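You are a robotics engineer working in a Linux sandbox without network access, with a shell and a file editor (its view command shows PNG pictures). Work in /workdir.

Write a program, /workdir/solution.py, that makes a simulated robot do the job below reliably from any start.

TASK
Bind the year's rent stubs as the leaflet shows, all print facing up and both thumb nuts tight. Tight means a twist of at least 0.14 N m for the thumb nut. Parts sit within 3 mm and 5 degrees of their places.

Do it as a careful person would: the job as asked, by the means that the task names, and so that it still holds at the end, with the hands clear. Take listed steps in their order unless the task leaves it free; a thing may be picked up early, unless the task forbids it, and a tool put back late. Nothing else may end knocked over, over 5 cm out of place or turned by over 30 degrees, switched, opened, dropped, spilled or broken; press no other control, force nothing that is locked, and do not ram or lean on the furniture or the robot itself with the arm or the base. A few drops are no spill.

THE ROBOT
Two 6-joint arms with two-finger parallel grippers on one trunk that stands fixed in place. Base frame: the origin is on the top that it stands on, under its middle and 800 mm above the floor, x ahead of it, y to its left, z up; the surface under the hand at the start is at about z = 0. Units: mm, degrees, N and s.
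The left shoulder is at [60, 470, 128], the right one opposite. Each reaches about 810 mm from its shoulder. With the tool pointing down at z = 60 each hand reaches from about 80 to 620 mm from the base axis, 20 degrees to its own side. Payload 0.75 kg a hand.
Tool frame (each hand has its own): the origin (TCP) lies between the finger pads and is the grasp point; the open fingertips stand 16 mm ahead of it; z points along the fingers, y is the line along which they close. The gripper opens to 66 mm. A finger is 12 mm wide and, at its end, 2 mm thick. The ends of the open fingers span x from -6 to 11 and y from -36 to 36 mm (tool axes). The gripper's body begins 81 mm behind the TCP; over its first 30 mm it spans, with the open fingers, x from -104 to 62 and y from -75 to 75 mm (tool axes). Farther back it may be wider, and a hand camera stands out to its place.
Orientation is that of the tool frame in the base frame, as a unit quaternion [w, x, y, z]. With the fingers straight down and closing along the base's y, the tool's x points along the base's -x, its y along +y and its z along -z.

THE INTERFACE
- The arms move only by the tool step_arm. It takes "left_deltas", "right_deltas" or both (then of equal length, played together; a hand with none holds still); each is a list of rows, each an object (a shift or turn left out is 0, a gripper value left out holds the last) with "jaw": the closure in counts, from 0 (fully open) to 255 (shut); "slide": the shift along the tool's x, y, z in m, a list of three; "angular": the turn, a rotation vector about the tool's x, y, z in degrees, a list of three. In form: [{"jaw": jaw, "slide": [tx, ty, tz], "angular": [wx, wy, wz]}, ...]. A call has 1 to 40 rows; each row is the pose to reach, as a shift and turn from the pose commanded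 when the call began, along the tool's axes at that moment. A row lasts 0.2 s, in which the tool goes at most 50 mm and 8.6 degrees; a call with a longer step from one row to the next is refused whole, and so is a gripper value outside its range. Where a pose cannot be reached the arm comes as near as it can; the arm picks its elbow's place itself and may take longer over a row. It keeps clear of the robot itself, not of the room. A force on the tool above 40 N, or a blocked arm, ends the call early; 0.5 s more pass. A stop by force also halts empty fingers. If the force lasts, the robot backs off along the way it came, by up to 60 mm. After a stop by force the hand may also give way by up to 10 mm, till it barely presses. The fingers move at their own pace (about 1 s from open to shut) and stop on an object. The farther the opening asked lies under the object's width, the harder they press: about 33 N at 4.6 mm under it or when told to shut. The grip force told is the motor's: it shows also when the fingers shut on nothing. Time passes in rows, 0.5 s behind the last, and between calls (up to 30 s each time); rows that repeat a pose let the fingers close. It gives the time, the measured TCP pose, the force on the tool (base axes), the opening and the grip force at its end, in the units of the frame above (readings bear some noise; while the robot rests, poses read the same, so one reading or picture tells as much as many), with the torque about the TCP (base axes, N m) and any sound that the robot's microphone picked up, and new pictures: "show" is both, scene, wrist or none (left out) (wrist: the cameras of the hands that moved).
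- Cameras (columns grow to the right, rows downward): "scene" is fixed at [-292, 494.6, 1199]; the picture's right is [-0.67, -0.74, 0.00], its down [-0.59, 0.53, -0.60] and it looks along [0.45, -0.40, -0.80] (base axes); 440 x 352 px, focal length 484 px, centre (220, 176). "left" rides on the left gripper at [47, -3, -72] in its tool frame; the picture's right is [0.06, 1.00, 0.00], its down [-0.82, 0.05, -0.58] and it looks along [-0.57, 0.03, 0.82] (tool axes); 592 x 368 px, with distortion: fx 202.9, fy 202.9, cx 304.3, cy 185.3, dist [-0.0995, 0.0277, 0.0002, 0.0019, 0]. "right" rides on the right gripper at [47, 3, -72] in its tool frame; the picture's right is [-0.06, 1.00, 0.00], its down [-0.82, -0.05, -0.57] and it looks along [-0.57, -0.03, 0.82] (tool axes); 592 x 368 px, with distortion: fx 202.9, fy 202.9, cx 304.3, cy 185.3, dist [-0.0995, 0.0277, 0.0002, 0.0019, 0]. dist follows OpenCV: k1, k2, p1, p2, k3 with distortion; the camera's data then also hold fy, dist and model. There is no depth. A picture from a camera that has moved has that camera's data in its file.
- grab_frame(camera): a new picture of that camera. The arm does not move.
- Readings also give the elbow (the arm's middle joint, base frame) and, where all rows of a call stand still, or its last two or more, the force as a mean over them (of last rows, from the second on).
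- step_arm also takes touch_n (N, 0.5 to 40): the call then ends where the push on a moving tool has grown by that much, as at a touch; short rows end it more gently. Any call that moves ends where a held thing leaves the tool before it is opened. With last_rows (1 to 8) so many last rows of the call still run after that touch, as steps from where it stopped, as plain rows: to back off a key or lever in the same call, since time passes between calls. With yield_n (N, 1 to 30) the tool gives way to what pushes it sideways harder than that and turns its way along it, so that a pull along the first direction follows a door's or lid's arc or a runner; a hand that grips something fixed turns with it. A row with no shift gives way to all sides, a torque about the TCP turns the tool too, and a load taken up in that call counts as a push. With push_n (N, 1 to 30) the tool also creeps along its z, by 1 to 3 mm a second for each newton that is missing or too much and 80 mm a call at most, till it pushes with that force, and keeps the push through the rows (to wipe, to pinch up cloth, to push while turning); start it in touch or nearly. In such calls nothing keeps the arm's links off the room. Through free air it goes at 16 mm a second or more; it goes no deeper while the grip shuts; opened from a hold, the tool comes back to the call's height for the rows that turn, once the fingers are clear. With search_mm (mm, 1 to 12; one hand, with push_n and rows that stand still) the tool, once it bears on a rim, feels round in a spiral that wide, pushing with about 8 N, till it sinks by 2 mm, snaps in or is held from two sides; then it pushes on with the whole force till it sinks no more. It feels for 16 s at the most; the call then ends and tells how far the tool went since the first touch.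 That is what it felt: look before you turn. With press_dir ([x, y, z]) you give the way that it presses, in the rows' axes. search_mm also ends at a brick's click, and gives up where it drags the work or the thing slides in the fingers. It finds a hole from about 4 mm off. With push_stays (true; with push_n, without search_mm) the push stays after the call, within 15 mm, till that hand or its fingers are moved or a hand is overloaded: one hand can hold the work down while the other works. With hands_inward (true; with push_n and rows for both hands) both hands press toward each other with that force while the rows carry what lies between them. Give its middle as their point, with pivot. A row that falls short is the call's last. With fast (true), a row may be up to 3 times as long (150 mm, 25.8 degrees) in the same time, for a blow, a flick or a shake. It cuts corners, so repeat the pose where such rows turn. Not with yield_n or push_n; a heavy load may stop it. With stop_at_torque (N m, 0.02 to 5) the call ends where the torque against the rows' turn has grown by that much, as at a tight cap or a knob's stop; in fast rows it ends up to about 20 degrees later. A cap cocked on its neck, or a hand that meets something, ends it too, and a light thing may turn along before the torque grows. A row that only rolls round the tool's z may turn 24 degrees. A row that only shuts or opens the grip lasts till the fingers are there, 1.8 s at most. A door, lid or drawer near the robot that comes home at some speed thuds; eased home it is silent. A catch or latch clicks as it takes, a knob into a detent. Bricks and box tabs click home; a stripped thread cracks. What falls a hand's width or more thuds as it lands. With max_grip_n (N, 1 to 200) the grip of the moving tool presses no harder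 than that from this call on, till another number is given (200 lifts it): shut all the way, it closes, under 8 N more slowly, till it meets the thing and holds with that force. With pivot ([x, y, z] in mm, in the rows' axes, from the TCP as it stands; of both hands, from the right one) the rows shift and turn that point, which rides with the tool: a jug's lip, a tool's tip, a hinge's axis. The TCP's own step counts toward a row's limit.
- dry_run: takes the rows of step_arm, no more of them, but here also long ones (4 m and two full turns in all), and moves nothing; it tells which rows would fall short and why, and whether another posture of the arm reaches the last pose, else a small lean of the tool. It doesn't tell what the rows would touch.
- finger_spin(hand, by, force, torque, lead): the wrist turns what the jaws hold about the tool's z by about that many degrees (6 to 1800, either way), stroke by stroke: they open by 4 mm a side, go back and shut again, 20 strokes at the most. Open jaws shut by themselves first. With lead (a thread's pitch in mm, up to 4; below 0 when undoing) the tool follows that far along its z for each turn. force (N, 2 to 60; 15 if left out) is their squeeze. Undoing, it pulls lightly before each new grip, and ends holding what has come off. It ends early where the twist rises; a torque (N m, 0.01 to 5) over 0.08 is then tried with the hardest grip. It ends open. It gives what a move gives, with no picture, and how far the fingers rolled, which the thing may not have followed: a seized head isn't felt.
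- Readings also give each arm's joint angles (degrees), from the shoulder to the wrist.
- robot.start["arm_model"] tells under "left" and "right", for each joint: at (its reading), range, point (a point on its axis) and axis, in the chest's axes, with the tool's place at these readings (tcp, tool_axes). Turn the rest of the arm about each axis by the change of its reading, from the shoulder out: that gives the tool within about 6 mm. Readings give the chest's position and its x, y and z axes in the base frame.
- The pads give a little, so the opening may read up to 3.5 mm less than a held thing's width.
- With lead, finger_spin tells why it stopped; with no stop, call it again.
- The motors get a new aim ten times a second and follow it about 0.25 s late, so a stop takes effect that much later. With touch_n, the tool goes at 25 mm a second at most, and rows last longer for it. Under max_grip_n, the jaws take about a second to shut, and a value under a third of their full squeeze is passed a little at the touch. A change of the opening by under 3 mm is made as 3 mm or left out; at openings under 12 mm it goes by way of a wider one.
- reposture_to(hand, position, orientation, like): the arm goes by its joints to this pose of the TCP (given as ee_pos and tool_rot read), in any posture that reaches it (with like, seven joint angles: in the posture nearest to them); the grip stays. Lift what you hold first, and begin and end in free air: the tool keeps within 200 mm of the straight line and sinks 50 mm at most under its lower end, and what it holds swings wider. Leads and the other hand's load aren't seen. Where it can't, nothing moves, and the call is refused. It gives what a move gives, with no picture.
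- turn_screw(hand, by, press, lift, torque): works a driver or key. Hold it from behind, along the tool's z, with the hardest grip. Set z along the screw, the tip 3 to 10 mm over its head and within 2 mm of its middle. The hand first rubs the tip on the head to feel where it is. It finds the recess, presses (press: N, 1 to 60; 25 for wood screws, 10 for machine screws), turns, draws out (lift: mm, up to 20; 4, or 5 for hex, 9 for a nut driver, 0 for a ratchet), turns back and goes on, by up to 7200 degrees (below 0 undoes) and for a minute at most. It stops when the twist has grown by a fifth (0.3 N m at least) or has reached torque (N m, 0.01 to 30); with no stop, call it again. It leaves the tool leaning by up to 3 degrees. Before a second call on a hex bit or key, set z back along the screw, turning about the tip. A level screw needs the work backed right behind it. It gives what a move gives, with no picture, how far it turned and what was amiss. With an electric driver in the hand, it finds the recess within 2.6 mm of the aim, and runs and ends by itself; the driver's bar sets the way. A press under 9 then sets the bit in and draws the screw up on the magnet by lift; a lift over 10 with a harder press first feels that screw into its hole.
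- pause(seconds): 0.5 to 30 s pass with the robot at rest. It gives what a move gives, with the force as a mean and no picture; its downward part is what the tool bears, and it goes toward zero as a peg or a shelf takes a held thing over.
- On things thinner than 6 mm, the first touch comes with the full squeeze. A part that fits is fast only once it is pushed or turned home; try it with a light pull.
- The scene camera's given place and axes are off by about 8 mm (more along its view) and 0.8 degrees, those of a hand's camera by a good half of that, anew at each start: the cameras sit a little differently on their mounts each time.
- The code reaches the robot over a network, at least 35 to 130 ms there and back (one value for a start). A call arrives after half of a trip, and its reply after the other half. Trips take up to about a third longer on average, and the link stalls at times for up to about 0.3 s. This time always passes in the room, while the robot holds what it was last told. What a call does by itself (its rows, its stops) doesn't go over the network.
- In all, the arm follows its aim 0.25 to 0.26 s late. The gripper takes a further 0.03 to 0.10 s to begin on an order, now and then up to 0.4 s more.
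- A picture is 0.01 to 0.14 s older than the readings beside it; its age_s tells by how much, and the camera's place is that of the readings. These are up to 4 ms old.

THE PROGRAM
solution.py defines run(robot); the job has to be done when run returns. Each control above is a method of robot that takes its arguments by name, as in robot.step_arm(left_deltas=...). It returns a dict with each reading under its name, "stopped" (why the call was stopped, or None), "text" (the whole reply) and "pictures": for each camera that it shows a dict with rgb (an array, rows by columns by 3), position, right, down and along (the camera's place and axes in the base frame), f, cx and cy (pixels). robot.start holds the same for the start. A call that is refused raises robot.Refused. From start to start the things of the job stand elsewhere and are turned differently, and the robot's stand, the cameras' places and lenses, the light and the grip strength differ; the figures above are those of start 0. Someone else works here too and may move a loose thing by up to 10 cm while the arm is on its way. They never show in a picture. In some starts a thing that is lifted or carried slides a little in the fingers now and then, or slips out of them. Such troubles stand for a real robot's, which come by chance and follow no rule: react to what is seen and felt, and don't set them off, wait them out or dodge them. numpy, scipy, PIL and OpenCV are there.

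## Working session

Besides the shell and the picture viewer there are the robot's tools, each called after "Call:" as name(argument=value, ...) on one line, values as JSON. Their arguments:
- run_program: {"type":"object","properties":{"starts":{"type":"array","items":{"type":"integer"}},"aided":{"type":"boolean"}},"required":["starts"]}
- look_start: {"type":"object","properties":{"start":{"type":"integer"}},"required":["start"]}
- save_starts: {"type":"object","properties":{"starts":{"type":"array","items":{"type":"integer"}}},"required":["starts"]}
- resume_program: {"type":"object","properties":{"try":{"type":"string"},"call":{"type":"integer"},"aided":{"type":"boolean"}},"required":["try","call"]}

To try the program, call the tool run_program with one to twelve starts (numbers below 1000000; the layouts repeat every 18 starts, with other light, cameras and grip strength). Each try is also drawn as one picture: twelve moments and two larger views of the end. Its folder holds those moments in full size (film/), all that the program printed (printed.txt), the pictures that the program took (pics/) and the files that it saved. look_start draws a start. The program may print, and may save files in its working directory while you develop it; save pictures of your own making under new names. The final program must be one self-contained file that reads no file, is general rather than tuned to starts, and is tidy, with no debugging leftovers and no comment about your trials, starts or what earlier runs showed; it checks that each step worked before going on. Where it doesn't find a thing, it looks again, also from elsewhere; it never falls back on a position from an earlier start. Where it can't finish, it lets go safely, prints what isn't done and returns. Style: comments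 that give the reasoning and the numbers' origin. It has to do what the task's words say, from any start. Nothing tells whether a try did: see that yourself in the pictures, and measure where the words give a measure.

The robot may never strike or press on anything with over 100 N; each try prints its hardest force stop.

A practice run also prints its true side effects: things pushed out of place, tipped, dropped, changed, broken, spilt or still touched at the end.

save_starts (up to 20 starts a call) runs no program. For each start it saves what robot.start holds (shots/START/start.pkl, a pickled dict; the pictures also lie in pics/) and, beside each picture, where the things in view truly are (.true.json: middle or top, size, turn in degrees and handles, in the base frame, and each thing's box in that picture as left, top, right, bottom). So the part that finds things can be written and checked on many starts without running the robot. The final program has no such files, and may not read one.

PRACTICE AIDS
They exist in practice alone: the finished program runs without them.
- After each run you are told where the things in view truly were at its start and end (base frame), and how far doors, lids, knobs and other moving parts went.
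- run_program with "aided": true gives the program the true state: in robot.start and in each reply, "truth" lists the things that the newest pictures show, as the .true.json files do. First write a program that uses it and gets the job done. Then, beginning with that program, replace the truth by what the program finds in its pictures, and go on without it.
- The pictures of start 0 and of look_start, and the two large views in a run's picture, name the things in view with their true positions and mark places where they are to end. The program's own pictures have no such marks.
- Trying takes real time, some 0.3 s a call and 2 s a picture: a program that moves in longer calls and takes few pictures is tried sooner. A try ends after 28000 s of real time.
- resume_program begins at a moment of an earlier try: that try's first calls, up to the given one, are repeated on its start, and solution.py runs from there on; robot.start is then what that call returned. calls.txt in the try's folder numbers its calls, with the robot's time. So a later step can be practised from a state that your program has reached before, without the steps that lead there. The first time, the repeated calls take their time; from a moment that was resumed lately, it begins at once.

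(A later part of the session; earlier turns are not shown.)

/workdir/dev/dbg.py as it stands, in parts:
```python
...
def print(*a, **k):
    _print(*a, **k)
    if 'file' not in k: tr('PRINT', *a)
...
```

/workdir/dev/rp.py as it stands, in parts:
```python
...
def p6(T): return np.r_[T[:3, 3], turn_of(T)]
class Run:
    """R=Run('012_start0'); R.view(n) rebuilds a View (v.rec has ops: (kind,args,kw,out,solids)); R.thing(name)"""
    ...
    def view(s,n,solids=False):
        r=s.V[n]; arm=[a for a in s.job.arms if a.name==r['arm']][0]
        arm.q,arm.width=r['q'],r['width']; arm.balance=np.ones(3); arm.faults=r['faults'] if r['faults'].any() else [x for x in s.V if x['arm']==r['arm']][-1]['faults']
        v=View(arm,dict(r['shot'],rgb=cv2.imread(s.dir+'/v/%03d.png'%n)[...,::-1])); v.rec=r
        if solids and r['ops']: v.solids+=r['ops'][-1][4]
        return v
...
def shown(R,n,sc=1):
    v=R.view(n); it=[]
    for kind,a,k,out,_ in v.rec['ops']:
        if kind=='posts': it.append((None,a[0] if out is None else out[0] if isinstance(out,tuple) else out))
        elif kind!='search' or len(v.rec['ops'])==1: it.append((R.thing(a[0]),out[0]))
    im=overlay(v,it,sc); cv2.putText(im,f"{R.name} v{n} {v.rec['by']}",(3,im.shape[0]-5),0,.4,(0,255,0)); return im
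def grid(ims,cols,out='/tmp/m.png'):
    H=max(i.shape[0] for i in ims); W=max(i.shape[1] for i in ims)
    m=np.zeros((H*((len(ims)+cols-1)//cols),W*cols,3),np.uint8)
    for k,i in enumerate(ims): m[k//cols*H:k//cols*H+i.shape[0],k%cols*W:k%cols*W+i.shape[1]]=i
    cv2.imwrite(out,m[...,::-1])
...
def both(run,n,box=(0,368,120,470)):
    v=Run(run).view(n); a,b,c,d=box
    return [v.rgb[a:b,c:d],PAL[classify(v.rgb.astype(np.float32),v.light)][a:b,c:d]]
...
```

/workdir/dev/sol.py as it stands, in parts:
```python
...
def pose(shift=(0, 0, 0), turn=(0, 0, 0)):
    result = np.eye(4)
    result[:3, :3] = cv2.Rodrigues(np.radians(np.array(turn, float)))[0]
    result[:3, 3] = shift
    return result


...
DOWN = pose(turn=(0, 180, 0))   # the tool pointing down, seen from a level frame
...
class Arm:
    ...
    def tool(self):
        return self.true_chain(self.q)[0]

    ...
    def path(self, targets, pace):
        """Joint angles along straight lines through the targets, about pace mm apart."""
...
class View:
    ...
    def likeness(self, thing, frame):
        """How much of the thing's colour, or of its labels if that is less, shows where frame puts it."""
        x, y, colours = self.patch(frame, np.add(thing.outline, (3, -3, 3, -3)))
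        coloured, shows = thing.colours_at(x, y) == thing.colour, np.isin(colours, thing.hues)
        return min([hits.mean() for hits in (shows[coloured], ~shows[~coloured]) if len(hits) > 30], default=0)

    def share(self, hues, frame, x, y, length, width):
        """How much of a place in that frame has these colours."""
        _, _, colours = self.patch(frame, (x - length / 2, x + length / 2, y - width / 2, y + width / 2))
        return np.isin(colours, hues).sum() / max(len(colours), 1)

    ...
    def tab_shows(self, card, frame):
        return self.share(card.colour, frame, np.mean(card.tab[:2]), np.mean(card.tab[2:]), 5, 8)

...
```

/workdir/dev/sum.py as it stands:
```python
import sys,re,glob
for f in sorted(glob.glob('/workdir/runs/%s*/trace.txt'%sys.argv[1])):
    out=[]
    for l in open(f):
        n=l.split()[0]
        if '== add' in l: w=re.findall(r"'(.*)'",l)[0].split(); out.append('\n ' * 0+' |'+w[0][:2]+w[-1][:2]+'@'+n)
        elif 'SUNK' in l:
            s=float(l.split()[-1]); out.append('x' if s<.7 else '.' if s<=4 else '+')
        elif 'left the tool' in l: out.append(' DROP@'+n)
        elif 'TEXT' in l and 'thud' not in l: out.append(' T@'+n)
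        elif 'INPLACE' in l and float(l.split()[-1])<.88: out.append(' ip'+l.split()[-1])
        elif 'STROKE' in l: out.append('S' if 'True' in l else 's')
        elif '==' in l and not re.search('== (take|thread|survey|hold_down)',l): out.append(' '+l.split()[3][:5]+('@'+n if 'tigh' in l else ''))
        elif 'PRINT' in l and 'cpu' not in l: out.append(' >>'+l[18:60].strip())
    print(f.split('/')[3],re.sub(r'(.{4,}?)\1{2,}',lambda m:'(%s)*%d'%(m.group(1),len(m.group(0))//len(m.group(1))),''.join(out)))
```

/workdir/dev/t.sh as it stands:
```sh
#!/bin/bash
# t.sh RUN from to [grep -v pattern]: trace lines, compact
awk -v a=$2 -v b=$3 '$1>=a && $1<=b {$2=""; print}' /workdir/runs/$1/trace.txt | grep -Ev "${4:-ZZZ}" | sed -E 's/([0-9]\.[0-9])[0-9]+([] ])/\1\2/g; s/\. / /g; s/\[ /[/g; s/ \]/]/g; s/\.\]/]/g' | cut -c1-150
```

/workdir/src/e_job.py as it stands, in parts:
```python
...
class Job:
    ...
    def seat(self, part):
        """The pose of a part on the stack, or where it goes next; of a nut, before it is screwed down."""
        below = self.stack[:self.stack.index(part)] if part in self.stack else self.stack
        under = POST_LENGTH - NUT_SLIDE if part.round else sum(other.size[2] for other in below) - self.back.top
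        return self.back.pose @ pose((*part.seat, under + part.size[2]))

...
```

Call:
run_program(starts=[18,22,26,28,30,33,34,35])

```text
start 18: the program ran to its end; ended at 1121 s after 713 calls; force stops 0; side effects: none; picture: runs/037_start18/film.png
truly, at the start (base frame, mm): binder back middle [264.0, -3.0, 37.0], turned -99.0 degrees; stub block middle [391.0, 313.0, 14.0], turned -89.0 degrees; divider middle [358.0, -339.0, 16.0], turned -96.0 degrees; stub block middle [309.0, 177.0, 14.0], turned -89.0 degrees; divider middle [290.0, -195.0, 16.0], turned -96.0 degrees; stub block middle [392.0, 177.0, 14.0], turned -89.0 degrees; divider middle [373.0, -204.0, 16.0], turned -96.0 degrees; stub block middle [308.0, 313.0, 14.0], turned -89.0 degrees; divider middle [276.0, -330.0, 16.0], turned -96.0 degrees; binder cover middle [208.0, -181.0, 17.0], turned -96.0 degrees; clamp bar middle [225.0, 312.0, 17.0], turned -89.0 degrees; thumb nut middle [223.0, 225.0, 15.0], turned 172.0 degrees; thumb nut middle [226.0, 157.0, 15.0], turned -89.0 degrees; stub board middle [308.0, 243.0, 8.0], turned -89.0 degrees; divider board middle [283.0, -260.0, 8.0], turned -96.0 degrees; binder leaflet middle [631.0, -6.0, 268.0], turned -89.0 degrees
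truly, at the end (base frame, mm): binder back middle [199.0, -5.0, 37.0], turned -97.0 degrees; stub block middle [200.0, -5.0, 11.0], turned -98.0 degrees; divider middle [199.0, -10.0, 18.0], turned -97.0 degrees; stub block middle [200.0, -5.0, 24.0], turned -97.0 degrees; divider middle [199.0, -10.0, 30.0], turned -97.0 degrees; stub block middle [199.0, -5.0, 36.0], turned -97.0 degrees; divider middle [199.0, -9.0, 42.0], turned -98.0 degrees; stub block middle [199.0, -6.0, 49.0], turned -97.0 degrees; divider middle [198.0, -9.0, 55.0], turned -97.0 degrees; binder cover middle [199.0, -5.0, 57.0], turned -97.0 degrees; clamp bar middle [214.0, -8.0, 61.0], turned -97.0 degrees; thumb nut middle [209.0, -47.0, 70.0], turned 42.0 degrees; thumb nut middle [219.0, 32.0, 70.0], turned 158.0 degrees; divider board middle [285.0, -260.0, 8.0], turned -96.0 degrees; stub board middle [308.0, 243.0, 8.0], turned -89.0 degrees; receipt pad middle [265.0, -571.0, 3.0], turned -86.0 degrees
truly, parts that move: postage label printer print button slides from 0 (shut) to 2 (open) mm: -0 at the start, -0 to -0 on the way, -0 at the end; punch waste drawer slides from 0 (shut) to 120 (open) mm: 0 at the start, 0 to 0 on the way, 0 at the end
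The stubs are bound and both thumb nuts are tight.
cpu 47

start 22: the program ran to its end; ended at 410 s after 239 calls; force stops 0; side effects: none; picture: runs/037_start22/film.png
truly, at the start (base frame, mm): binder back middle [268.0, 31.0, 37.0], turned 122.0 degrees; stub block middle [370.0, 341.0, 14.0], turned -87.0 degrees; divider middle [401.0, -276.0, 16.0], turned -81.0 degrees; stub block middle [293.0, 201.0, 14.0], turned -87.0 degrees; divider middle [298.0, -154.0, 16.0], turned -81.0 degrees; stub block middle [376.0, 205.0, 14.0], turned -87.0 degrees; divider middle [380.0, -141.0, 16.0], turned -81.0 degrees; stub block middle [261.0, 387.0, 14.0], turned 84.0 degrees; divider middle [319.0, -289.0, 16.0], turned -81.0 degrees; binder cover middle [215.0, -163.0, 17.0], turned -81.0 degrees; clamp bar middle [204.0, 334.0, 17.0], turned -87.0 degrees; thumb nut middle [208.0, 234.0, 15.0], turned -87.0 degrees; thumb nut middle [211.0, 179.0, 15.0], turned -87.0 degrees; stub board middle [290.0, 267.0, 8.0], turned -87.0 degrees; divider board middle [308.0, -219.0, 8.0], turned -81.0 degrees; binder leaflet middle [618.0, 66.0, 268.0], turned -87.0 degrees
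truly, at the end (base frame, mm): 
truly, parts that move: punch waste drawer slides from 0 (shut) to 120 (open) mm: 0 at the start, 0 to 0 on the way, 0 at the end; postage label printer print button slides from 0 (shut) to 2 (open) mm: -0 at the start, -0 to -0 on the way, -0 at the end
Stopped: the binder wasn't found. Not done: pink divider, yellow stub block, yellow divider, green stub block, green divider, blue stub block, blue divider, cover, clamp bar, right thumb nut, left thumb nut, tightening the thumb nuts.
cpu 38

start 26: the program ran to its end; ended at 431 s after 233 calls; force stops 0; side effects: none; picture: runs/037_start26/film.png
truly, at the start (base frame, mm): binder back middle [232.0, -30.0, 37.0], turned -159.0 degrees; stub block middle [273.0, 318.0, 14.0], turned -76.0 degrees; divider middle [426.0, -304.0, 16.0], turned -68.0 degrees; stub block middle [227.0, 166.0, 14.0], turned -76.0 degrees; divider middle [299.0, -208.0, 16.0], turned -68.0 degrees; stub block middle [307.0, 187.0, 14.0], turned -76.0 degrees; divider middle [376.0, -177.0, 16.0], turned -68.0 degrees; stub block middle [193.0, 298.0, 14.0], turned -76.0 degrees; divider middle [349.0, -335.0, 16.0], turned -68.0 degrees; binder cover middle [220.0, -235.0, 17.0], turned -68.0 degrees; clamp bar middle [112.0, 277.0, 17.0], turned -76.0 degrees; thumb nut middle [137.0, 180.0, 15.0], turned -76.0 degrees; thumb nut middle [151.0, 127.0, 15.0], turned -76.0 degrees; binder leaflet middle [547.0, 85.0, 268.0], turned -74.0 degrees; leaflet riser middle [529.0, 80.0, 68.0], turned -74.0 degrees; divider board middle [323.0, -269.0, 8.0], turned -68.0 degrees
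truly, at the end (base frame, mm): binder back middle [201.0, -41.0, 37.0], turned -72.0 degrees; stub block middle [201.0, -42.0, 12.0], turned -71.0 degrees; divider middle [202.0, -45.0, 18.0], turned -72.0 degrees; stub block middle [228.0, 166.0, 14.0], turned -76.0 degrees; divider middle [299.0, -208.0, 16.0], turned -68.0 degrees; stub block middle [309.0, 186.0, 14.0], turned -76.0 degrees; divider middle [376.0, -177.0, 16.0], turned -68.0 degrees; stub block middle [195.0, 298.0, 14.0], turned -76.0 degrees; divider middle [349.0, -335.0, 16.0], turned -68.0 degrees; binder cover middle [220.0, -235.0, 17.0], turned -68.0 degrees; clamp bar middle [114.0, 277.0, 17.0], turned -76.0 degrees; thumb nut middle [139.0, 181.0, 15.0], turned -76.0 degrees; thumb nut middle [152.0, 127.0, 15.0], turned -76.0 degrees; stub board middle [212.0, 230.0, 8.0], turned -76.0 degrees; divider board middle [323.0, -269.0, 8.0], turned -68.0 degrees; punch waste drawer middle [384.0, 503.0, 12.0], slid to 0.0 (shut 0.0, open 120.0)
truly, parts that move: punch waste drawer slides from 0 (shut) to 120 (open) mm: 0 at the start, 0 to 0 on the way, 0 at the end; postage label printer print button slides from 0 (shut) to 2 (open) mm: -0 at the start, -0 to -0 on the way, -0 at the end; punch lever turns from 0 (shut) to 60 (open) degrees: -0 at the start, -0 to -0 on the way, -0 at the end
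Stopped: the pink divider couldn't be brought over the posts. Not done: pink divider, yellow stub block, yellow divider, green stub block, green divider, blue stub block, blue divider, cover, clamp bar, right thumb nut, left thumb nut, tightening the thumb nuts.
cpu 48

start 28: the program ran to its end; ended at 968 s after 605 calls; force stops 0; side effects: none; picture: runs/037_start28/film.png
truly, at the start (base frame, mm): binder back middle [333.0, -50.0, 37.0], turned -88.0 degrees; stub block middle [352.0, 281.0, 14.0], turned -83.0 degrees; divider middle [431.0, -364.0, 16.0], turned -84.0 degrees; stub block middle [285.0, 136.0, 14.0], turned -83.0 degrees; divider middle [335.0, -237.0, 16.0], turned -84.0 degrees; stub block middle [368.0, 146.0, 14.0], turned -83.0 degrees; divider middle [418.0, -229.0, 16.0], turned -84.0 degrees; stub block middle [269.0, 271.0, 14.0], turned -83.0 degrees; divider middle [348.0, -373.0, 16.0], turned -84.0 degrees; binder cover middle [252.0, -241.0, 17.0], turned -84.0 degrees; clamp bar middle [187.0, 261.0, 17.0], turned -83.0 degrees; thumb nut middle [225.0, 173.0, 15.0], turned -113.0 degrees; thumb nut middle [205.0, 107.0, 15.0], turned -83.0 degrees; divider board middle [341.0, -302.0, 8.0], turned -84.0 degrees; stub board middle [278.0, 202.0, 8.0], turned -83.0 degrees; binder leaflet middle [616.0, 19.0, 268.0], turned -85.0 degrees
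truly, at the end (base frame, mm): binder back middle [198.0, -42.0, 37.0], turned -85.0 degrees; stub block middle [198.0, -43.0, 11.0], turned -85.0 degrees; divider middle [199.0, -46.0, 18.0], turned -85.0 degrees; stub block middle [198.0, -43.0, 24.0], turned -85.0 degrees; divider middle [199.0, -47.0, 30.0], turned -85.0 degrees; stub block middle [199.0, -43.0, 36.0], turned -85.0 degrees; divider middle [199.0, -47.0, 42.0], turned -85.0 degrees; stub block middle [199.0, -43.0, 49.0], turned -85.0 degrees; divider middle [199.0, -46.0, 55.0], turned -85.0 degrees; binder cover middle [199.0, -41.0, 57.0], turned -85.0 degrees; clamp bar middle [213.0, -40.0, 61.0], turned -85.0 degrees; thumb nut middle [210.0, -1.0, 69.0], turned 107.0 degrees; thumb nut middle [216.0, -81.0, 70.0], turned 171.0 degrees; stub board middle [278.0, 202.0, 8.0], turned -83.0 degrees; divider board middle [341.0, -302.0, 8.0], turned -84.0 degrees; punch waste drawer middle [486.0, 450.0, 12.0], slid to 0.0 (shut 0.0, open 120.0)
truly, parts that move: postage label printer print button slides from 0 (shut) to 2 (open) mm: -0 at the start, -0 to -0 on the way, -0 at the end; punch lever turns from 0 (shut) to 60 (open) degrees: -0 at the start, -0 to -0 on the way, -0 at the end; punch waste drawer slides from 0 (shut) to 120 (open) mm: 0 at the start, 0 to 0 on the way, 0 at the end
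The stubs are bound and both thumb nuts are tight.
cpu 43

start 30: the program ran to its end; ended at 903 s after 561 calls; force stops 0; side effects: none; picture: runs/037_start30/film.png
truly, at the start (base frame, mm): binder back middle [296.0, -22.0, 37.0], turned -96.0 degrees; stub block middle [345.0, 306.0, 14.0], turned -83.0 degrees; divider middle [417.0, -321.0, 16.0], turned -79.0 degrees; stub block middle [278.0, 161.0, 14.0], turned -83.0 degrees; divider middle [309.0, -204.0, 16.0], turned -79.0 degrees; stub block middle [361.0, 171.0, 14.0], turned -83.0 degrees; divider middle [390.0, -187.0, 16.0], turned -79.0 degrees; stub block middle [262.0, 297.0, 14.0], turned -83.0 degrees; divider middle [336.0, -337.0, 16.0], turned -79.0 degrees; binder cover middle [227.0, -216.0, 17.0], turned -79.0 degrees; clamp bar middle [180.0, 287.0, 17.0], turned -83.0 degrees; thumb nut middle [192.0, 187.0, 15.0], turned -83.0 degrees; thumb nut middle [216.0, 136.0, 15.0], turned -79.0 degrees; divider board middle [322.0, -268.0, 8.0], turned -79.0 degrees; stub board middle [271.0, 227.0, 8.0], turned -83.0 degrees; binder leaflet middle [617.0, 33.0, 268.0], turned -81.0 degrees
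truly, at the end (base frame, mm): binder back middle [197.0, -38.0, 37.0], turned -85.0 degrees; stub block middle [197.0, -38.0, 11.0], turned -85.0 degrees; divider middle [197.0, -42.0, 18.0], turned -86.0 degrees; stub block middle [197.0, -38.0, 24.0], turned -85.0 degrees; divider middle [198.0, -42.0, 30.0], turned -86.0 degrees; stub block middle [197.0, -37.0, 36.0], turned -86.0 degrees; divider middle [197.0, -43.0, 42.0], turned -86.0 degrees; stub block middle [198.0, -38.0, 49.0], turned -85.0 degrees; divider middle [197.0, -41.0, 55.0], turned -85.0 degrees; binder cover middle [197.0, -37.0, 57.0], turned -85.0 degrees; clamp bar middle [212.0, -36.0, 61.0], turned -85.0 degrees; thumb nut middle [215.0, -77.0, 70.0], turned -163.0 degrees; thumb nut middle [209.0, 3.0, 70.0], turned 167.0 degrees; stub board middle [270.0, 227.0, 8.0], turned -83.0 degrees; divider board middle [322.0, -268.0, 8.0], turned -79.0 degrees; top left bench drawer middle [171.0, 323.0, -148.0], slid to 0.0 (shut 0.0, open 450.0)
truly, parts that move: postage label printer print button slides from 0 (shut) to 2 (open) mm: -0 at the start, -0 to -0 on the way, -0 at the end; punch lever turns from 0 (shut) to 60 (open) degrees: -0 at the start, -0 to -0 on the way, -0 at the end; punch waste drawer slides from 0 (shut) to 120 (open) mm: 0 at the start, 0 to 0 on the way, 0 at the end; top left bench drawer slides from 0 (shut) to 450 (open) mm: 0 at the start, 0 to 0 on the way, 0 at the end
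The stubs are bound and both thumb nuts are tight.
cpu 34

start 33: the program ran to its end; ended at 1030 s after 642 calls; force stops 3, the hardest at 40 N; side effects: none; picture: runs/037_start33/film.png
truly, at the start (base frame, mm): binder back middle [263.0, -6.0, 37.0], turned -79.0 degrees; stub block middle [316.0, 325.0, 14.0], turned -80.0 degrees; divider middle [404.0, -312.0, 16.0], turned -84.0 degrees; stub block middle [257.0, 177.0, 14.0], turned -80.0 degrees; divider middle [308.0, -185.0, 16.0], turned -84.0 degrees; stub block middle [339.0, 191.0, 14.0], turned -80.0 degrees; divider middle [391.0, -177.0, 16.0], turned -84.0 degrees; stub block middle [234.0, 311.0, 14.0], turned -80.0 degrees; divider middle [322.0, -321.0, 16.0], turned -84.0 degrees; binder cover middle [225.0, -189.0, 17.0], turned -84.0 degrees; clamp bar middle [152.0, 297.0, 17.0], turned -80.0 degrees; thumb nut middle [169.0, 198.0, 15.0], turned -80.0 degrees; thumb nut middle [178.0, 144.0, 15.0], turned -80.0 degrees; divider board middle [315.0, -251.0, 8.0], turned -84.0 degrees; binder leaflet middle [581.0, 52.0, 268.0], turned -85.0 degrees; leaflet riser middle [562.0, 50.0, 68.0], turned -85.0 degrees
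truly, at the end (base frame, mm): binder back middle [165.0, 59.0, 37.0], turned 146.0 degrees; stub block middle [166.0, 58.0, 11.0], turned 146.0 degrees; divider middle [161.0, 62.0, 18.0], turned 146.0 degrees; stub block middle [166.0, 59.0, 24.0], turned 146.0 degrees; stub block middle [165.0, 58.0, 36.0], turned 146.0 degrees; divider middle [161.0, 61.0, 43.0], turned 146.0 degrees; stub block middle [165.0, 58.0, 49.0], turned 146.0 degrees; divider middle [162.0, 61.0, 55.0], turned 146.0 degrees; binder cover middle [165.0, 58.0, 57.0], turned 146.0 degrees; clamp bar middle [158.0, 46.0, 61.0], turned 146.0 degrees; thumb nut middle [190.0, 24.0, 70.0], turned 8.0 degrees; thumb nut middle [124.0, 69.0, 70.0], turned 128.0 degrees; stub board middle [251.0, 255.0, 8.0], turned -80.0 degrees; binder leaflet middle [581.0, 52.0, 268.0], turned -85.0 degrees; leaflet riser middle [562.0, 50.0, 68.0], turned -85.0 degrees; divider board middle [315.0, -251.0, 8.0], turned -84.0 degrees
truly, parts that move: punch waste drawer slides from 0 (shut) to 120 (open) mm: 0 at the start, 0 to 0 on the way, 0 at the end; postage label printer print button slides from 0 (shut) to 2 (open) mm: -0 at the start, -0 to -0 on the way, -0 at the end
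Stopped: the binder couldn't be held down. Not done: tightening the thumb nuts.
cpu 44

start 34: the program ran to its end; ended at 872 s after 535 calls; force stops 0; side effects: none; picture: runs/037_start34/film.png
truly, at the start (base frame, mm): binder back middle [328.0, 12.0, 37.0], turned -89.0 degrees; stub block middle [378.0, 320.0, 14.0], turned -86.0 degrees; divider middle [424.0, -304.0, 16.0], turned -84.0 degrees; stub block middle [305.0, 178.0, 14.0], turned -86.0 degrees; divider middle [327.0, -177.0, 16.0], turned -84.0 degrees; stub block middle [387.0, 184.0, 14.0], turned -86.0 degrees; divider middle [410.0, -169.0, 16.0], turned -84.0 degrees; stub block middle [295.0, 314.0, 14.0], turned -86.0 degrees; divider middle [341.0, -313.0, 16.0], turned -84.0 degrees; binder cover middle [244.0, -181.0, 17.0], turned -84.0 degrees; clamp bar middle [212.0, 308.0, 17.0], turned -86.0 degrees; thumb nut middle [219.0, 208.0, 15.0], turned -86.0 degrees; thumb nut middle [223.0, 153.0, 15.0], turned -86.0 degrees; divider board middle [334.0, -242.0, 8.0], turned -84.0 degrees; stub board middle [300.0, 244.0, 8.0], turned -86.0 degrees; binder leaflet middle [626.0, 22.0, 268.0], turned -82.0 degrees
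truly, at the end (base frame, mm): binder back middle [201.0, -5.0, 37.0], turned -91.0 degrees; stub block middle [200.0, -5.0, 11.0], turned -91.0 degrees; divider middle [200.0, -10.0, 17.0], turned -92.0 degrees; stub block middle [201.0, -4.0, 24.0], turned -91.0 degrees; divider middle [201.0, -9.0, 30.0], turned -91.0 degrees; stub block middle [201.0, -4.0, 36.0], turned -91.0 degrees; divider middle [200.0, -10.0, 42.0], turned -92.0 degrees; stub block middle [201.0, -5.0, 49.0], turned -92.0 degrees; divider middle [201.0, -9.0, 55.0], turned -91.0 degrees; binder cover middle [202.0, -4.0, 57.0], turned -92.0 degrees; clamp bar middle [217.0, -5.0, 60.0], turned -91.0 degrees; thumb nut middle [215.0, -45.0, 70.0], turned 162.0 degrees; thumb nut middle [217.0, 35.0, 69.0], turned 92.0 degrees; stub board middle [300.0, 244.0, 8.0], turned -86.0 degrees; divider board middle [334.0, -242.0, 8.0], turned -84.0 degrees; receipt pad middle [307.0, -570.0, 3.0], turned -83.0 degrees
truly, parts that move: postage label printer print button slides from 0 (shut) to 2 (open) mm: -0 at the start, -0 to -0 on the way, -0 at the end; punch waste drawer slides from 0 (shut) to 120 (open) mm: 0 at the start, 0 to 0 on the way, 0 at the end
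The stubs are bound and both thumb nuts are tight.
cpu 32

start 35: the program ran to its end; ended at 963 s after 619 calls; force stops 0; side effects: none; picture: runs/037_start35/film.png
truly, at the start (base frame, mm): binder back middle [279.0, 20.0, 37.0], turned -160.0 degrees; stub block middle [362.0, 331.0, 14.0], turned -88.0 degrees; divider middle [399.0, -296.0, 16.0], turned -82.0 degrees; stub block middle [285.0, 192.0, 14.0], turned -88.0 degrees; divider middle [298.0, -173.0, 16.0], turned -82.0 degrees; stub block middle [368.0, 195.0, 14.0], turned -88.0 degrees; divider middle [380.0, -161.0, 16.0], turned -82.0 degrees; stub block middle [279.0, 327.0, 14.0], turned -88.0 degrees; divider middle [317.0, -308.0, 16.0], turned -82.0 degrees; binder cover middle [215.0, -181.0, 17.0], turned -82.0 degrees; clamp bar middle [196.0, 324.0, 17.0], turned -88.0 degrees; divider board middle [307.0, -238.0, 8.0], turned -82.0 degrees; stub board middle [282.0, 257.0, 8.0], turned -88.0 degrees; binder leaflet middle [583.0, 18.0, 268.0], turned -87.0 degrees; leaflet riser middle [564.0, 17.0, 68.0], turned -87.0 degrees; postage label printer print button middle [574.0, -342.0, 97.0], slid to -0.0 (shut 0.0, open 2.0)
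truly, at the end (base frame, mm): binder back middle [198.0, 3.0, 37.0], turned -88.0 degrees; stub block middle [198.0, 2.0, 11.0], turned -88.0 degrees; divider middle [198.0, -2.0, 18.0], turned -88.0 degrees; stub block middle [198.0, 3.0, 24.0], turned -88.0 degrees; divider middle [197.0, -2.0, 30.0], turned -88.0 degrees; stub block middle [198.0, 4.0, 36.0], turned -89.0 degrees; divider middle [197.0, -2.0, 42.0], turned -89.0 degrees; stub block middle [198.0, 3.0, 49.0], turned -88.0 degrees; divider middle [198.0, -2.0, 55.0], turned -89.0 degrees; binder cover middle [197.0, 3.0, 57.0], turned -89.0 degrees; clamp bar middle [213.0, 4.0, 61.0], turned -88.0 degrees; thumb nut middle [211.0, 43.0, 70.0], turned 24.0 degrees; thumb nut middle [214.0, -37.0, 70.0], turned 136.0 degrees; stub board middle [282.0, 257.0, 8.0], turned -88.0 degrees; divider board middle [307.0, -238.0, 8.0], turned -82.0 degrees; receipt pad middle [265.0, -557.0, 3.0], turned -85.0 degrees
truly, parts that move: postage label printer print button slides from 0 (shut) to 2 (open) mm: -0 at the start, -0 to -0 on the way, -0 at the end; punch waste drawer slides from 0 (shut) to 120 (open) mm: 0 at the start, 0 to 0 on the way, 0 at the end; top left bench drawer slides from 0 (shut) to 450 (open) mm: 0 at the start, 0 to 0 on the way, 0 at the end
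The stubs are bound and both thumb nuts are tight.
cpu 36
```

```bash
cd /workdir; python dev/sum.py 037
```

```text
037_start18  bring sight sight |pibl@67 shiftx.+ |pidi@103.+ |yebl@126x.+ |yedi@156 DROP@165 find+ |grbl@193.+ |grdi@217.+ |blbl@240+ |bldi@260x.+ |coco@290+ |clba@309 findx.+ |rinu@340 findx...+ ip0 find right.+ |lenu@414 find find( right)*3xxx put_b find right DROP@508 find right. tight@537ssssssS tight@617ssssssS tight@694S >>The stubs are bound and both thumb nuts ar
037_start22  bring sight sight |pibl@67 shift+ |pidi@98 DROP@108 find shift shiftxxxx T@186 find T@188 T@194 T@195 T@196x T@198 T@199 T@201 find T@203 T@205 T@207 T@209 T@211 T@213 T@215 T@217 T@219 T@221 T@223 T@225 >>Stopped: the binder wasn't found. Not done give_ put_b T@231 T@233
037_start26  bring sight sight |pibl@67 shift.+ |pidi@98+ ip0( find)*10 >>Stopped: the pink divider couldn't be brou give_
037_start28  bring sight sight |pibl@67 shift.+ |pidi@101+ |yebl@122.+ |yedi@144x.+ |grbl@175 DROP@186 find shift T@197 shift T@203 T@209 shift T@216 push_ T@223+ |grdi@249.+ |blbl@272.+ |bldi@293+ |coco@312+ |clba@332 find.+ |rinu@358 find.x+ |lenu@390 find.+ tight@417ssssssS tight@495sssssssS tight@584S >>The stubs are bound and both thumb nuts ar
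037_start30  bring sight sight |pibl@67 shift.+ |pidi@97+ |yebl@116+ |yedi@139+ |grbl@161.+ |grdi@184.+ |blbl@209+ |bldi@231+ |coco@251x+ |clba@278 find DROP@289 findx.+ |rinu@328 find+ |lenu@350 find.+ tight@375ssssssS tight@452sssssssS tight@540S >>The stubs are bound and both thumb nuts ar
037_start33  bring sight sight |pibl@67 shift DROP@84 find.+ |pidi@116.+ |yebl@142+ |yedi@162+ |grbl@181+ |grdi@200 draw_ shift.+ |blbl@236.+ |bldi@261.+ |coco@282.+ |clba@304 find+ |rinu@326 findxxx put_b find right+ |lenu@387 find rightxxx put_b DROP@425 find right.+ tight@458ssssssS tight@534ssssss find T@630 T@631 T@632 T@633 T@634 >>Stopped: the binder couldn't be held down. give_ T@639 T@640 T@642
037_start34  bring sight sight |pibl@67 shift+ |pidi@96.+ |yebl@118.+ |yedi@139+ |grbl@158+ |grdi@177 DROP@186 find+ |blbl@215.+ |bldi@239+ |coco@258.+ |clba@280 find.+ |rinu@306 find+ |lenu@329 find.+ tight@353ssssssS tight@431sssssssS tight@515S >>The stubs are bound and both thumb nuts ar
037_start35  bring sight sight |pibl@67 shift+ |pidi@96.+ |yebl@118+ |yedi@139 DROP@150 find shift shift T@187+ |grbl@218 draw_ shift.+ |grdi@256+ |blbl@275+ |bldi@297xx.+ |coco@336.+ |clba@357 findx.+ |rinu@389 find+ |lenu@410 find.+ tight@435ssssssS tight@514sssssssS tight@599S >>The stubs are bound and both thumb nuts ar
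```

```bash
cd /workdir && dev/t.sh 037_start22 104 200 "move|search" | head -70; echo; dev/t.sh 037_start26 108 122 "move"; python - <<'E'
import sys; sys.path.insert(0,'dev')
from rp import *
R=Run('037_start22'); ns=[n for n,v in enumerate(R.V) if 108<v['call']<192]; print([(n,R.V[n]['call']) for n in ns])
R2=Run('037_start26'); print([(n,v['call'],v['by']) for n,v in enumerate(R2.V) if 108<v['call']<124])
E
```

```text
105  shut 51.4 10.2
107  v33 fit pink divider z 47.8 d [0.2 0.0 0.1 0.2 0 0.0] share 1.00
107  == thread ['right', 'pink divider', <itertools.cycle object at 0x7ff2c0b103c0>]
108  TEXT step_arm stopped in row 11 (right hand): the held thing left the tool; the commanded pose is now the measured one
109  == find ['right', 'pink divider']
113  == take ['right', 'pink divider']
115  SPOT v35 pink divider True [291.6 -169.3 18.7] yaw -55 tilt [0 -1] share 0.95
115  CHOICE 0 0 0 0.7 2.0 [0 0 0]
115  CHOICE 12 0 0 0.3 1.6 [0 0 0]
115  CHOICE 12 0 -10 0.3 1.6 [18.8 -23.3 0]
115  CHOICE 12 0 -20 0.3 1.6 [17.9 -24.0 0]
115  CHOICE 24 0 0 0.0 0.5 [13.6 -19.7 0]
115  == shift ['right', 'pink divider']
119  shut 47.9 10.6
122  SPOT v36 pink divider True [296.5 -170.9 18.6] yaw -56 tilt [0 -0] share 0.88
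122  CHOICE 0 0 0 0.2 1.1 [-0 0 0]
126  shut 44.4 0.5
129  SPOT v37 pink divider True [292.3 -167.4 19.3] yaw -49 tilt [3 4] share 0.94
129  CHOICE 0 0 0 0.0 0.2 [-0 -0 0]
136  shut 47.9 6.4
139  SPOT v38 pink divider True [291.2 -165.8 19.4] yaw -51 tilt [3 3] share 0.81
139  CHOICE 0 0 -10 0.0 0.3 [10.0 -28.2 0]
139  CHOICE 0 0 -10 0.0 0.2 [-23.4 18.7 0]
139  == shift ['right', 'pink divider']
147  shut 53.9 11.2
151  SPOT v39 pink divider True [268.0 -147.4 19.1] yaw -47 tilt [-0 -0] share 0.93
151  CHOICE 0 0 0 0.1 0.5 [0 -0 0]
151  CHOICE 12 0 0 0.0 0.2 [0 -0 0]
155  shut 51.8 11.0
157  v40 fit pink divider z 50.0 d [0.3 0.0 0.5 -1.9 0.6 0.1] share 0.72
157  == thread ['right', 'pink divider', <itertools.cycle object at 0x7ff2c0b103c0>]
159  v41 fit pink divider z 101.4 d [0.0 0.0 0.0 -0.2 0 0.0] share 0.83
159  v41 posts [0.9 -2.0 0.5] [0.4 0.7]
162  v42 fit pink divider z 76.5 d [-0.0 0.0 0.7 0.4 3.1 -0.0] share 0.87
162  SUNK pink divider -2.4
165  v43 fit pink divider z 104.9 d [0.0 0.0 0.5 -0.7 1.1 0.0] share 0.80
165  v43 posts [-0.2 -0.3 0.2] [0.4 0.6]
169  v44 fit pink divider z 75.8 d [0.0 0.0 0.9 0.0 4.1 -0] share 0.90
169  v44 fit pink divider z 76.4 d [2.7 0.3 1.5 -2.2 4.5 0.0] share 0.79
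169  SUNK pink divider -2.5
172  v45 fit pink divider z 103.7 d [0.0 -0.0 0.4 0.0 1.0 0.0] share 0.81
172  v45 posts [-1.2 -0.1 0.0] [0.4 0.7]
176  v46 fit pink divider z 78.7 d [0.3 -0.0 3.7 4.5 3.5 -0.0] share 0.89
176  v46 fit pink divider z 78.8 d [0.3 -0.1 3.8 5.2 3.6 -0.0] share 0.92
176  SUNK pink divider -6.5
179  v47 fit pink divider z 108.0 d [0 -0.0 0.9 1.2 0.9 0.0] share 0.81
179  v47 posts [0.8 -0.1 0.4] [0.4 0.7]
184  v48 fit pink divider z 73.0 d [0.5 -0.0 0.9 1.9 8.1 -0.3] share 0.46
184  v48 fit pink divider z 75.7 d [1.8 0.7 3.6 2.4 12.9 -2.0] share 0.93
184  SUNK pink divider -8.8
186  TEXT step_arm right hand out of reach, approached as far as the arm can: row 1 (row 1: joint 5 at its end (1 is at the shoulder); short by 9.0 mm
187  v49 fit pink divider z 86.2 d [1.9 0.5 1.3 0.7 8.1 -1.4] share 0.56
187  v49 fit pink divider z 87.4 d [2.6 1.0 2.6 -0 10.1 -2.1] share 0.93
187  v49 posts None [0 0]
187  == find ['right', 'pink stub block']
188  TEXT step_arm right hand out of reach, approached as far as the arm can: row 4 (row 4: joint 5 at its end (1 is at the shoulder); short by 5.0 mm
190  TEXT step_arm heard: thud
193  v51 fit pink divider z 117.3 d [-0 -0 0 -0 -0 0] share 0.00
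193  v51 posts [1.7 -1.4 0.3] [0.5 0.7]
194  TEXT step_arm right hand out of reach, approached as far as the arm can: row 13 (row 13: joint 5 at its end (1 is at the shoulder); short by 2.0 
195  TEXT step_arm right hand out of reach, approached as far as the arm can: row 1 (row 1: joint 5 at its end (1 is at the shoulder); short by 10.0 m
196  TEXT step_arm right hand out of reach, approached as far as the arm can: row 5 (row 5: joint 5 at its end (1 is at the shoulder); short by 3.0 mm
197  v52 fit pink divider z 85.1 d [0 0 0 -0 0 0] share 0.00
197  v52 fit pink divider z 88.2 d [-2.8 0.6 2.8 0.7 -3.4 -4.1] share 0.11
197  SUNK pink divider -12.8
198  TEXT step_arm right hand out of reach, approached as far as the arm can: row 2 (row 2: joint 5 at its end (1 is at the shoulder); short by 4.0 mm
199  TEXT step_arm right hand out of reach, approached as far as the arm can: row 1 (row 1: joint 5 at its end (1 is at the shoulder); short by 9.0 mm

108  v35 fit pink divider z 104.0 d [-0.1 0.0 0.0 0.0 -0.1 0.0] share 0.81
108  v35 posts [1.0 -0.5 0.3] [0.6 0.6]
111  v36 fit pink divider z 71.9 d [0.1 -0 -0.1 0.1 0.3 -0.0] share 0.71
111  SUNK pink divider 4.6
116  v37 posts None [0.4 0.3]
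118  v38 posts [-1.1 0.5 -0.1] [0.2 0.5]
118  INPLACE pink divider 0
118  == find ['right', 'pink divider']
120  v39 search pink divider [205.6 -38.3 -72] match 0.41
120  v39 search pink divider [211.4 -51.5 108] match 0.32
122  v40 search pink divider [205.6 -42.3 -72] match 0.37
122  v40 search pink divider [212 -50 -72] match 0.31
[(34, 113), (35, 115), (36, 122), (37, 129), (38, 139), (39, 151), (40, 157), (41, 159), (42, 162), (43, 165), (44, 169), (45, 172), (46, 176), (47, 179), (48, 184), (49, 187), (50, 191)]
[(36, 111, 'regard<engage'), (37, 116, 'confirm<new'), (38, 118, 'confirm<new'), (39, 120, 'look<find'), (40, 122, 'look<find')]
```

```bash
cd /workdir && python - <<'E'
import sys; sys.path.insert(0,'dev')
from rp import *
R=Run('037_start22'); R2=Run('037_start26')
for n in (40,41,42,44,46,48): print(n,p6(R.V[n]['grip']@DOWN), p6(inv(R.V[n]['back'])@R.view(n).tool@R.V[n+1]['grip']))
ims=[shown(R,n)[:,110:480] for n in (35,36,39,40,41,42)]+[R2.view(37).rgb[:,110:480],both('037_start26',37,(0,368,110,480))[1],R2.view(38).rgb[:,110:480]]
grid(ims,3)
for n in (37,38):
    v=R2.view(n); part=R2.job.parts[1]; seat=R2.V[n]['back']@pose((0,0,12.6))
    for x,y in product((0,-2,2),repeat=2):
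        s=seat@pose((x,y,0)); print(n,x,y,'%.2f'%v.likeness(part,s),[v.share((part.colour,),s,x,-34,12,4) for x in (-49,49)],v.tab_shows(part,s))
E
```

```text
40 [-12.05   0.     9.57  -0.05  -0.14 179.93] [175.29  44.17  43.99  -2.07   0.36  36.96]
41 [-11.7   -0.03   9.04  -1.05   2.86 179.76] [ 54.48 -69.55  95.42  -2.59  -0.9   58.59]
42 [-11.62  -0.04   8.98  -1.05   3.2  179.74] [-0.83  0.38 70.46  0.65  3.41 -0.23]
44 [-11.54  -0.11   7.76  -7.73   3.55 179.59] [-0.95  0.51 69.81  0.28  4.68  0.05]
46 [-11.27  -0.1    6.42 -15.84   3.29 179.1 ] [-0.33  0.16 72.79  5.41  4.19  0.08]
48 [ -10.06   -0.05    1.77   22.96    6.75 -177.89] [ 1.71  0.5  69.72  2.59 13.01 -1.93]
37 0 0 0.20 [np.float64(0.0), np.float64(0.0)] 0.041666666666666664
37 0 -2 0.19 [np.float64(0.0), np.float64(0.0)] 0.16666666666666666
37 0 2 0.23 [np.float64(0.0), np.float64(0.0)] 0.20833333333333334
37 -2 0 0.20 [np.float64(0.0), np.float64(0.0)] 0.041666666666666664
37 -2 -2 0.19 [np.float64(0.0), np.float64(0.0)] 0.16666666666666666
37 -2 2 0.23 [np.float64(0.0), np.float64(0.0)] 0.20833333333333334
37 2 0 0.20 [np.float64(0.0), np.float64(0.0)] 0.2916666666666667
37 2 -2 0.19 [np.float64(0.0), np.float64(0.0)] 0.3333333333333333
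37 2 2 0.23 [np.float64(0.0), np.float64(0.0)] 0.375
38 0 0 0.40 [np.float64(0.0), np.float64(0.0)] 0.7916666666666666
38 0 -2 0.39 [np.float64(0.0), np.float64(0.0)] 0.7083333333333334
38 0 2 0.43 [np.float64(0.0), np.float64(0.0)] 0.9166666666666666
38 -2 0 0.39 [np.float64(0.0), np.float64(0.0)] 1.0
38 -2 -2 0.37 [np.float64(0.0), np.float64(0.0)] 1.0
38 -2 2 0.42 [np.float64(0.0), np.float64(0.0)] 1.0
38 2 0 0.42 [np.float64(0.0), np.float64(0.0)] 0.4583333333333333
38 2 -2 0.40 [np.float64(0.0), np.float64(0.0)] 0.375
38 2 2 0.45 [np.float64(0.0), np.float64(0.0)] 0.5
```

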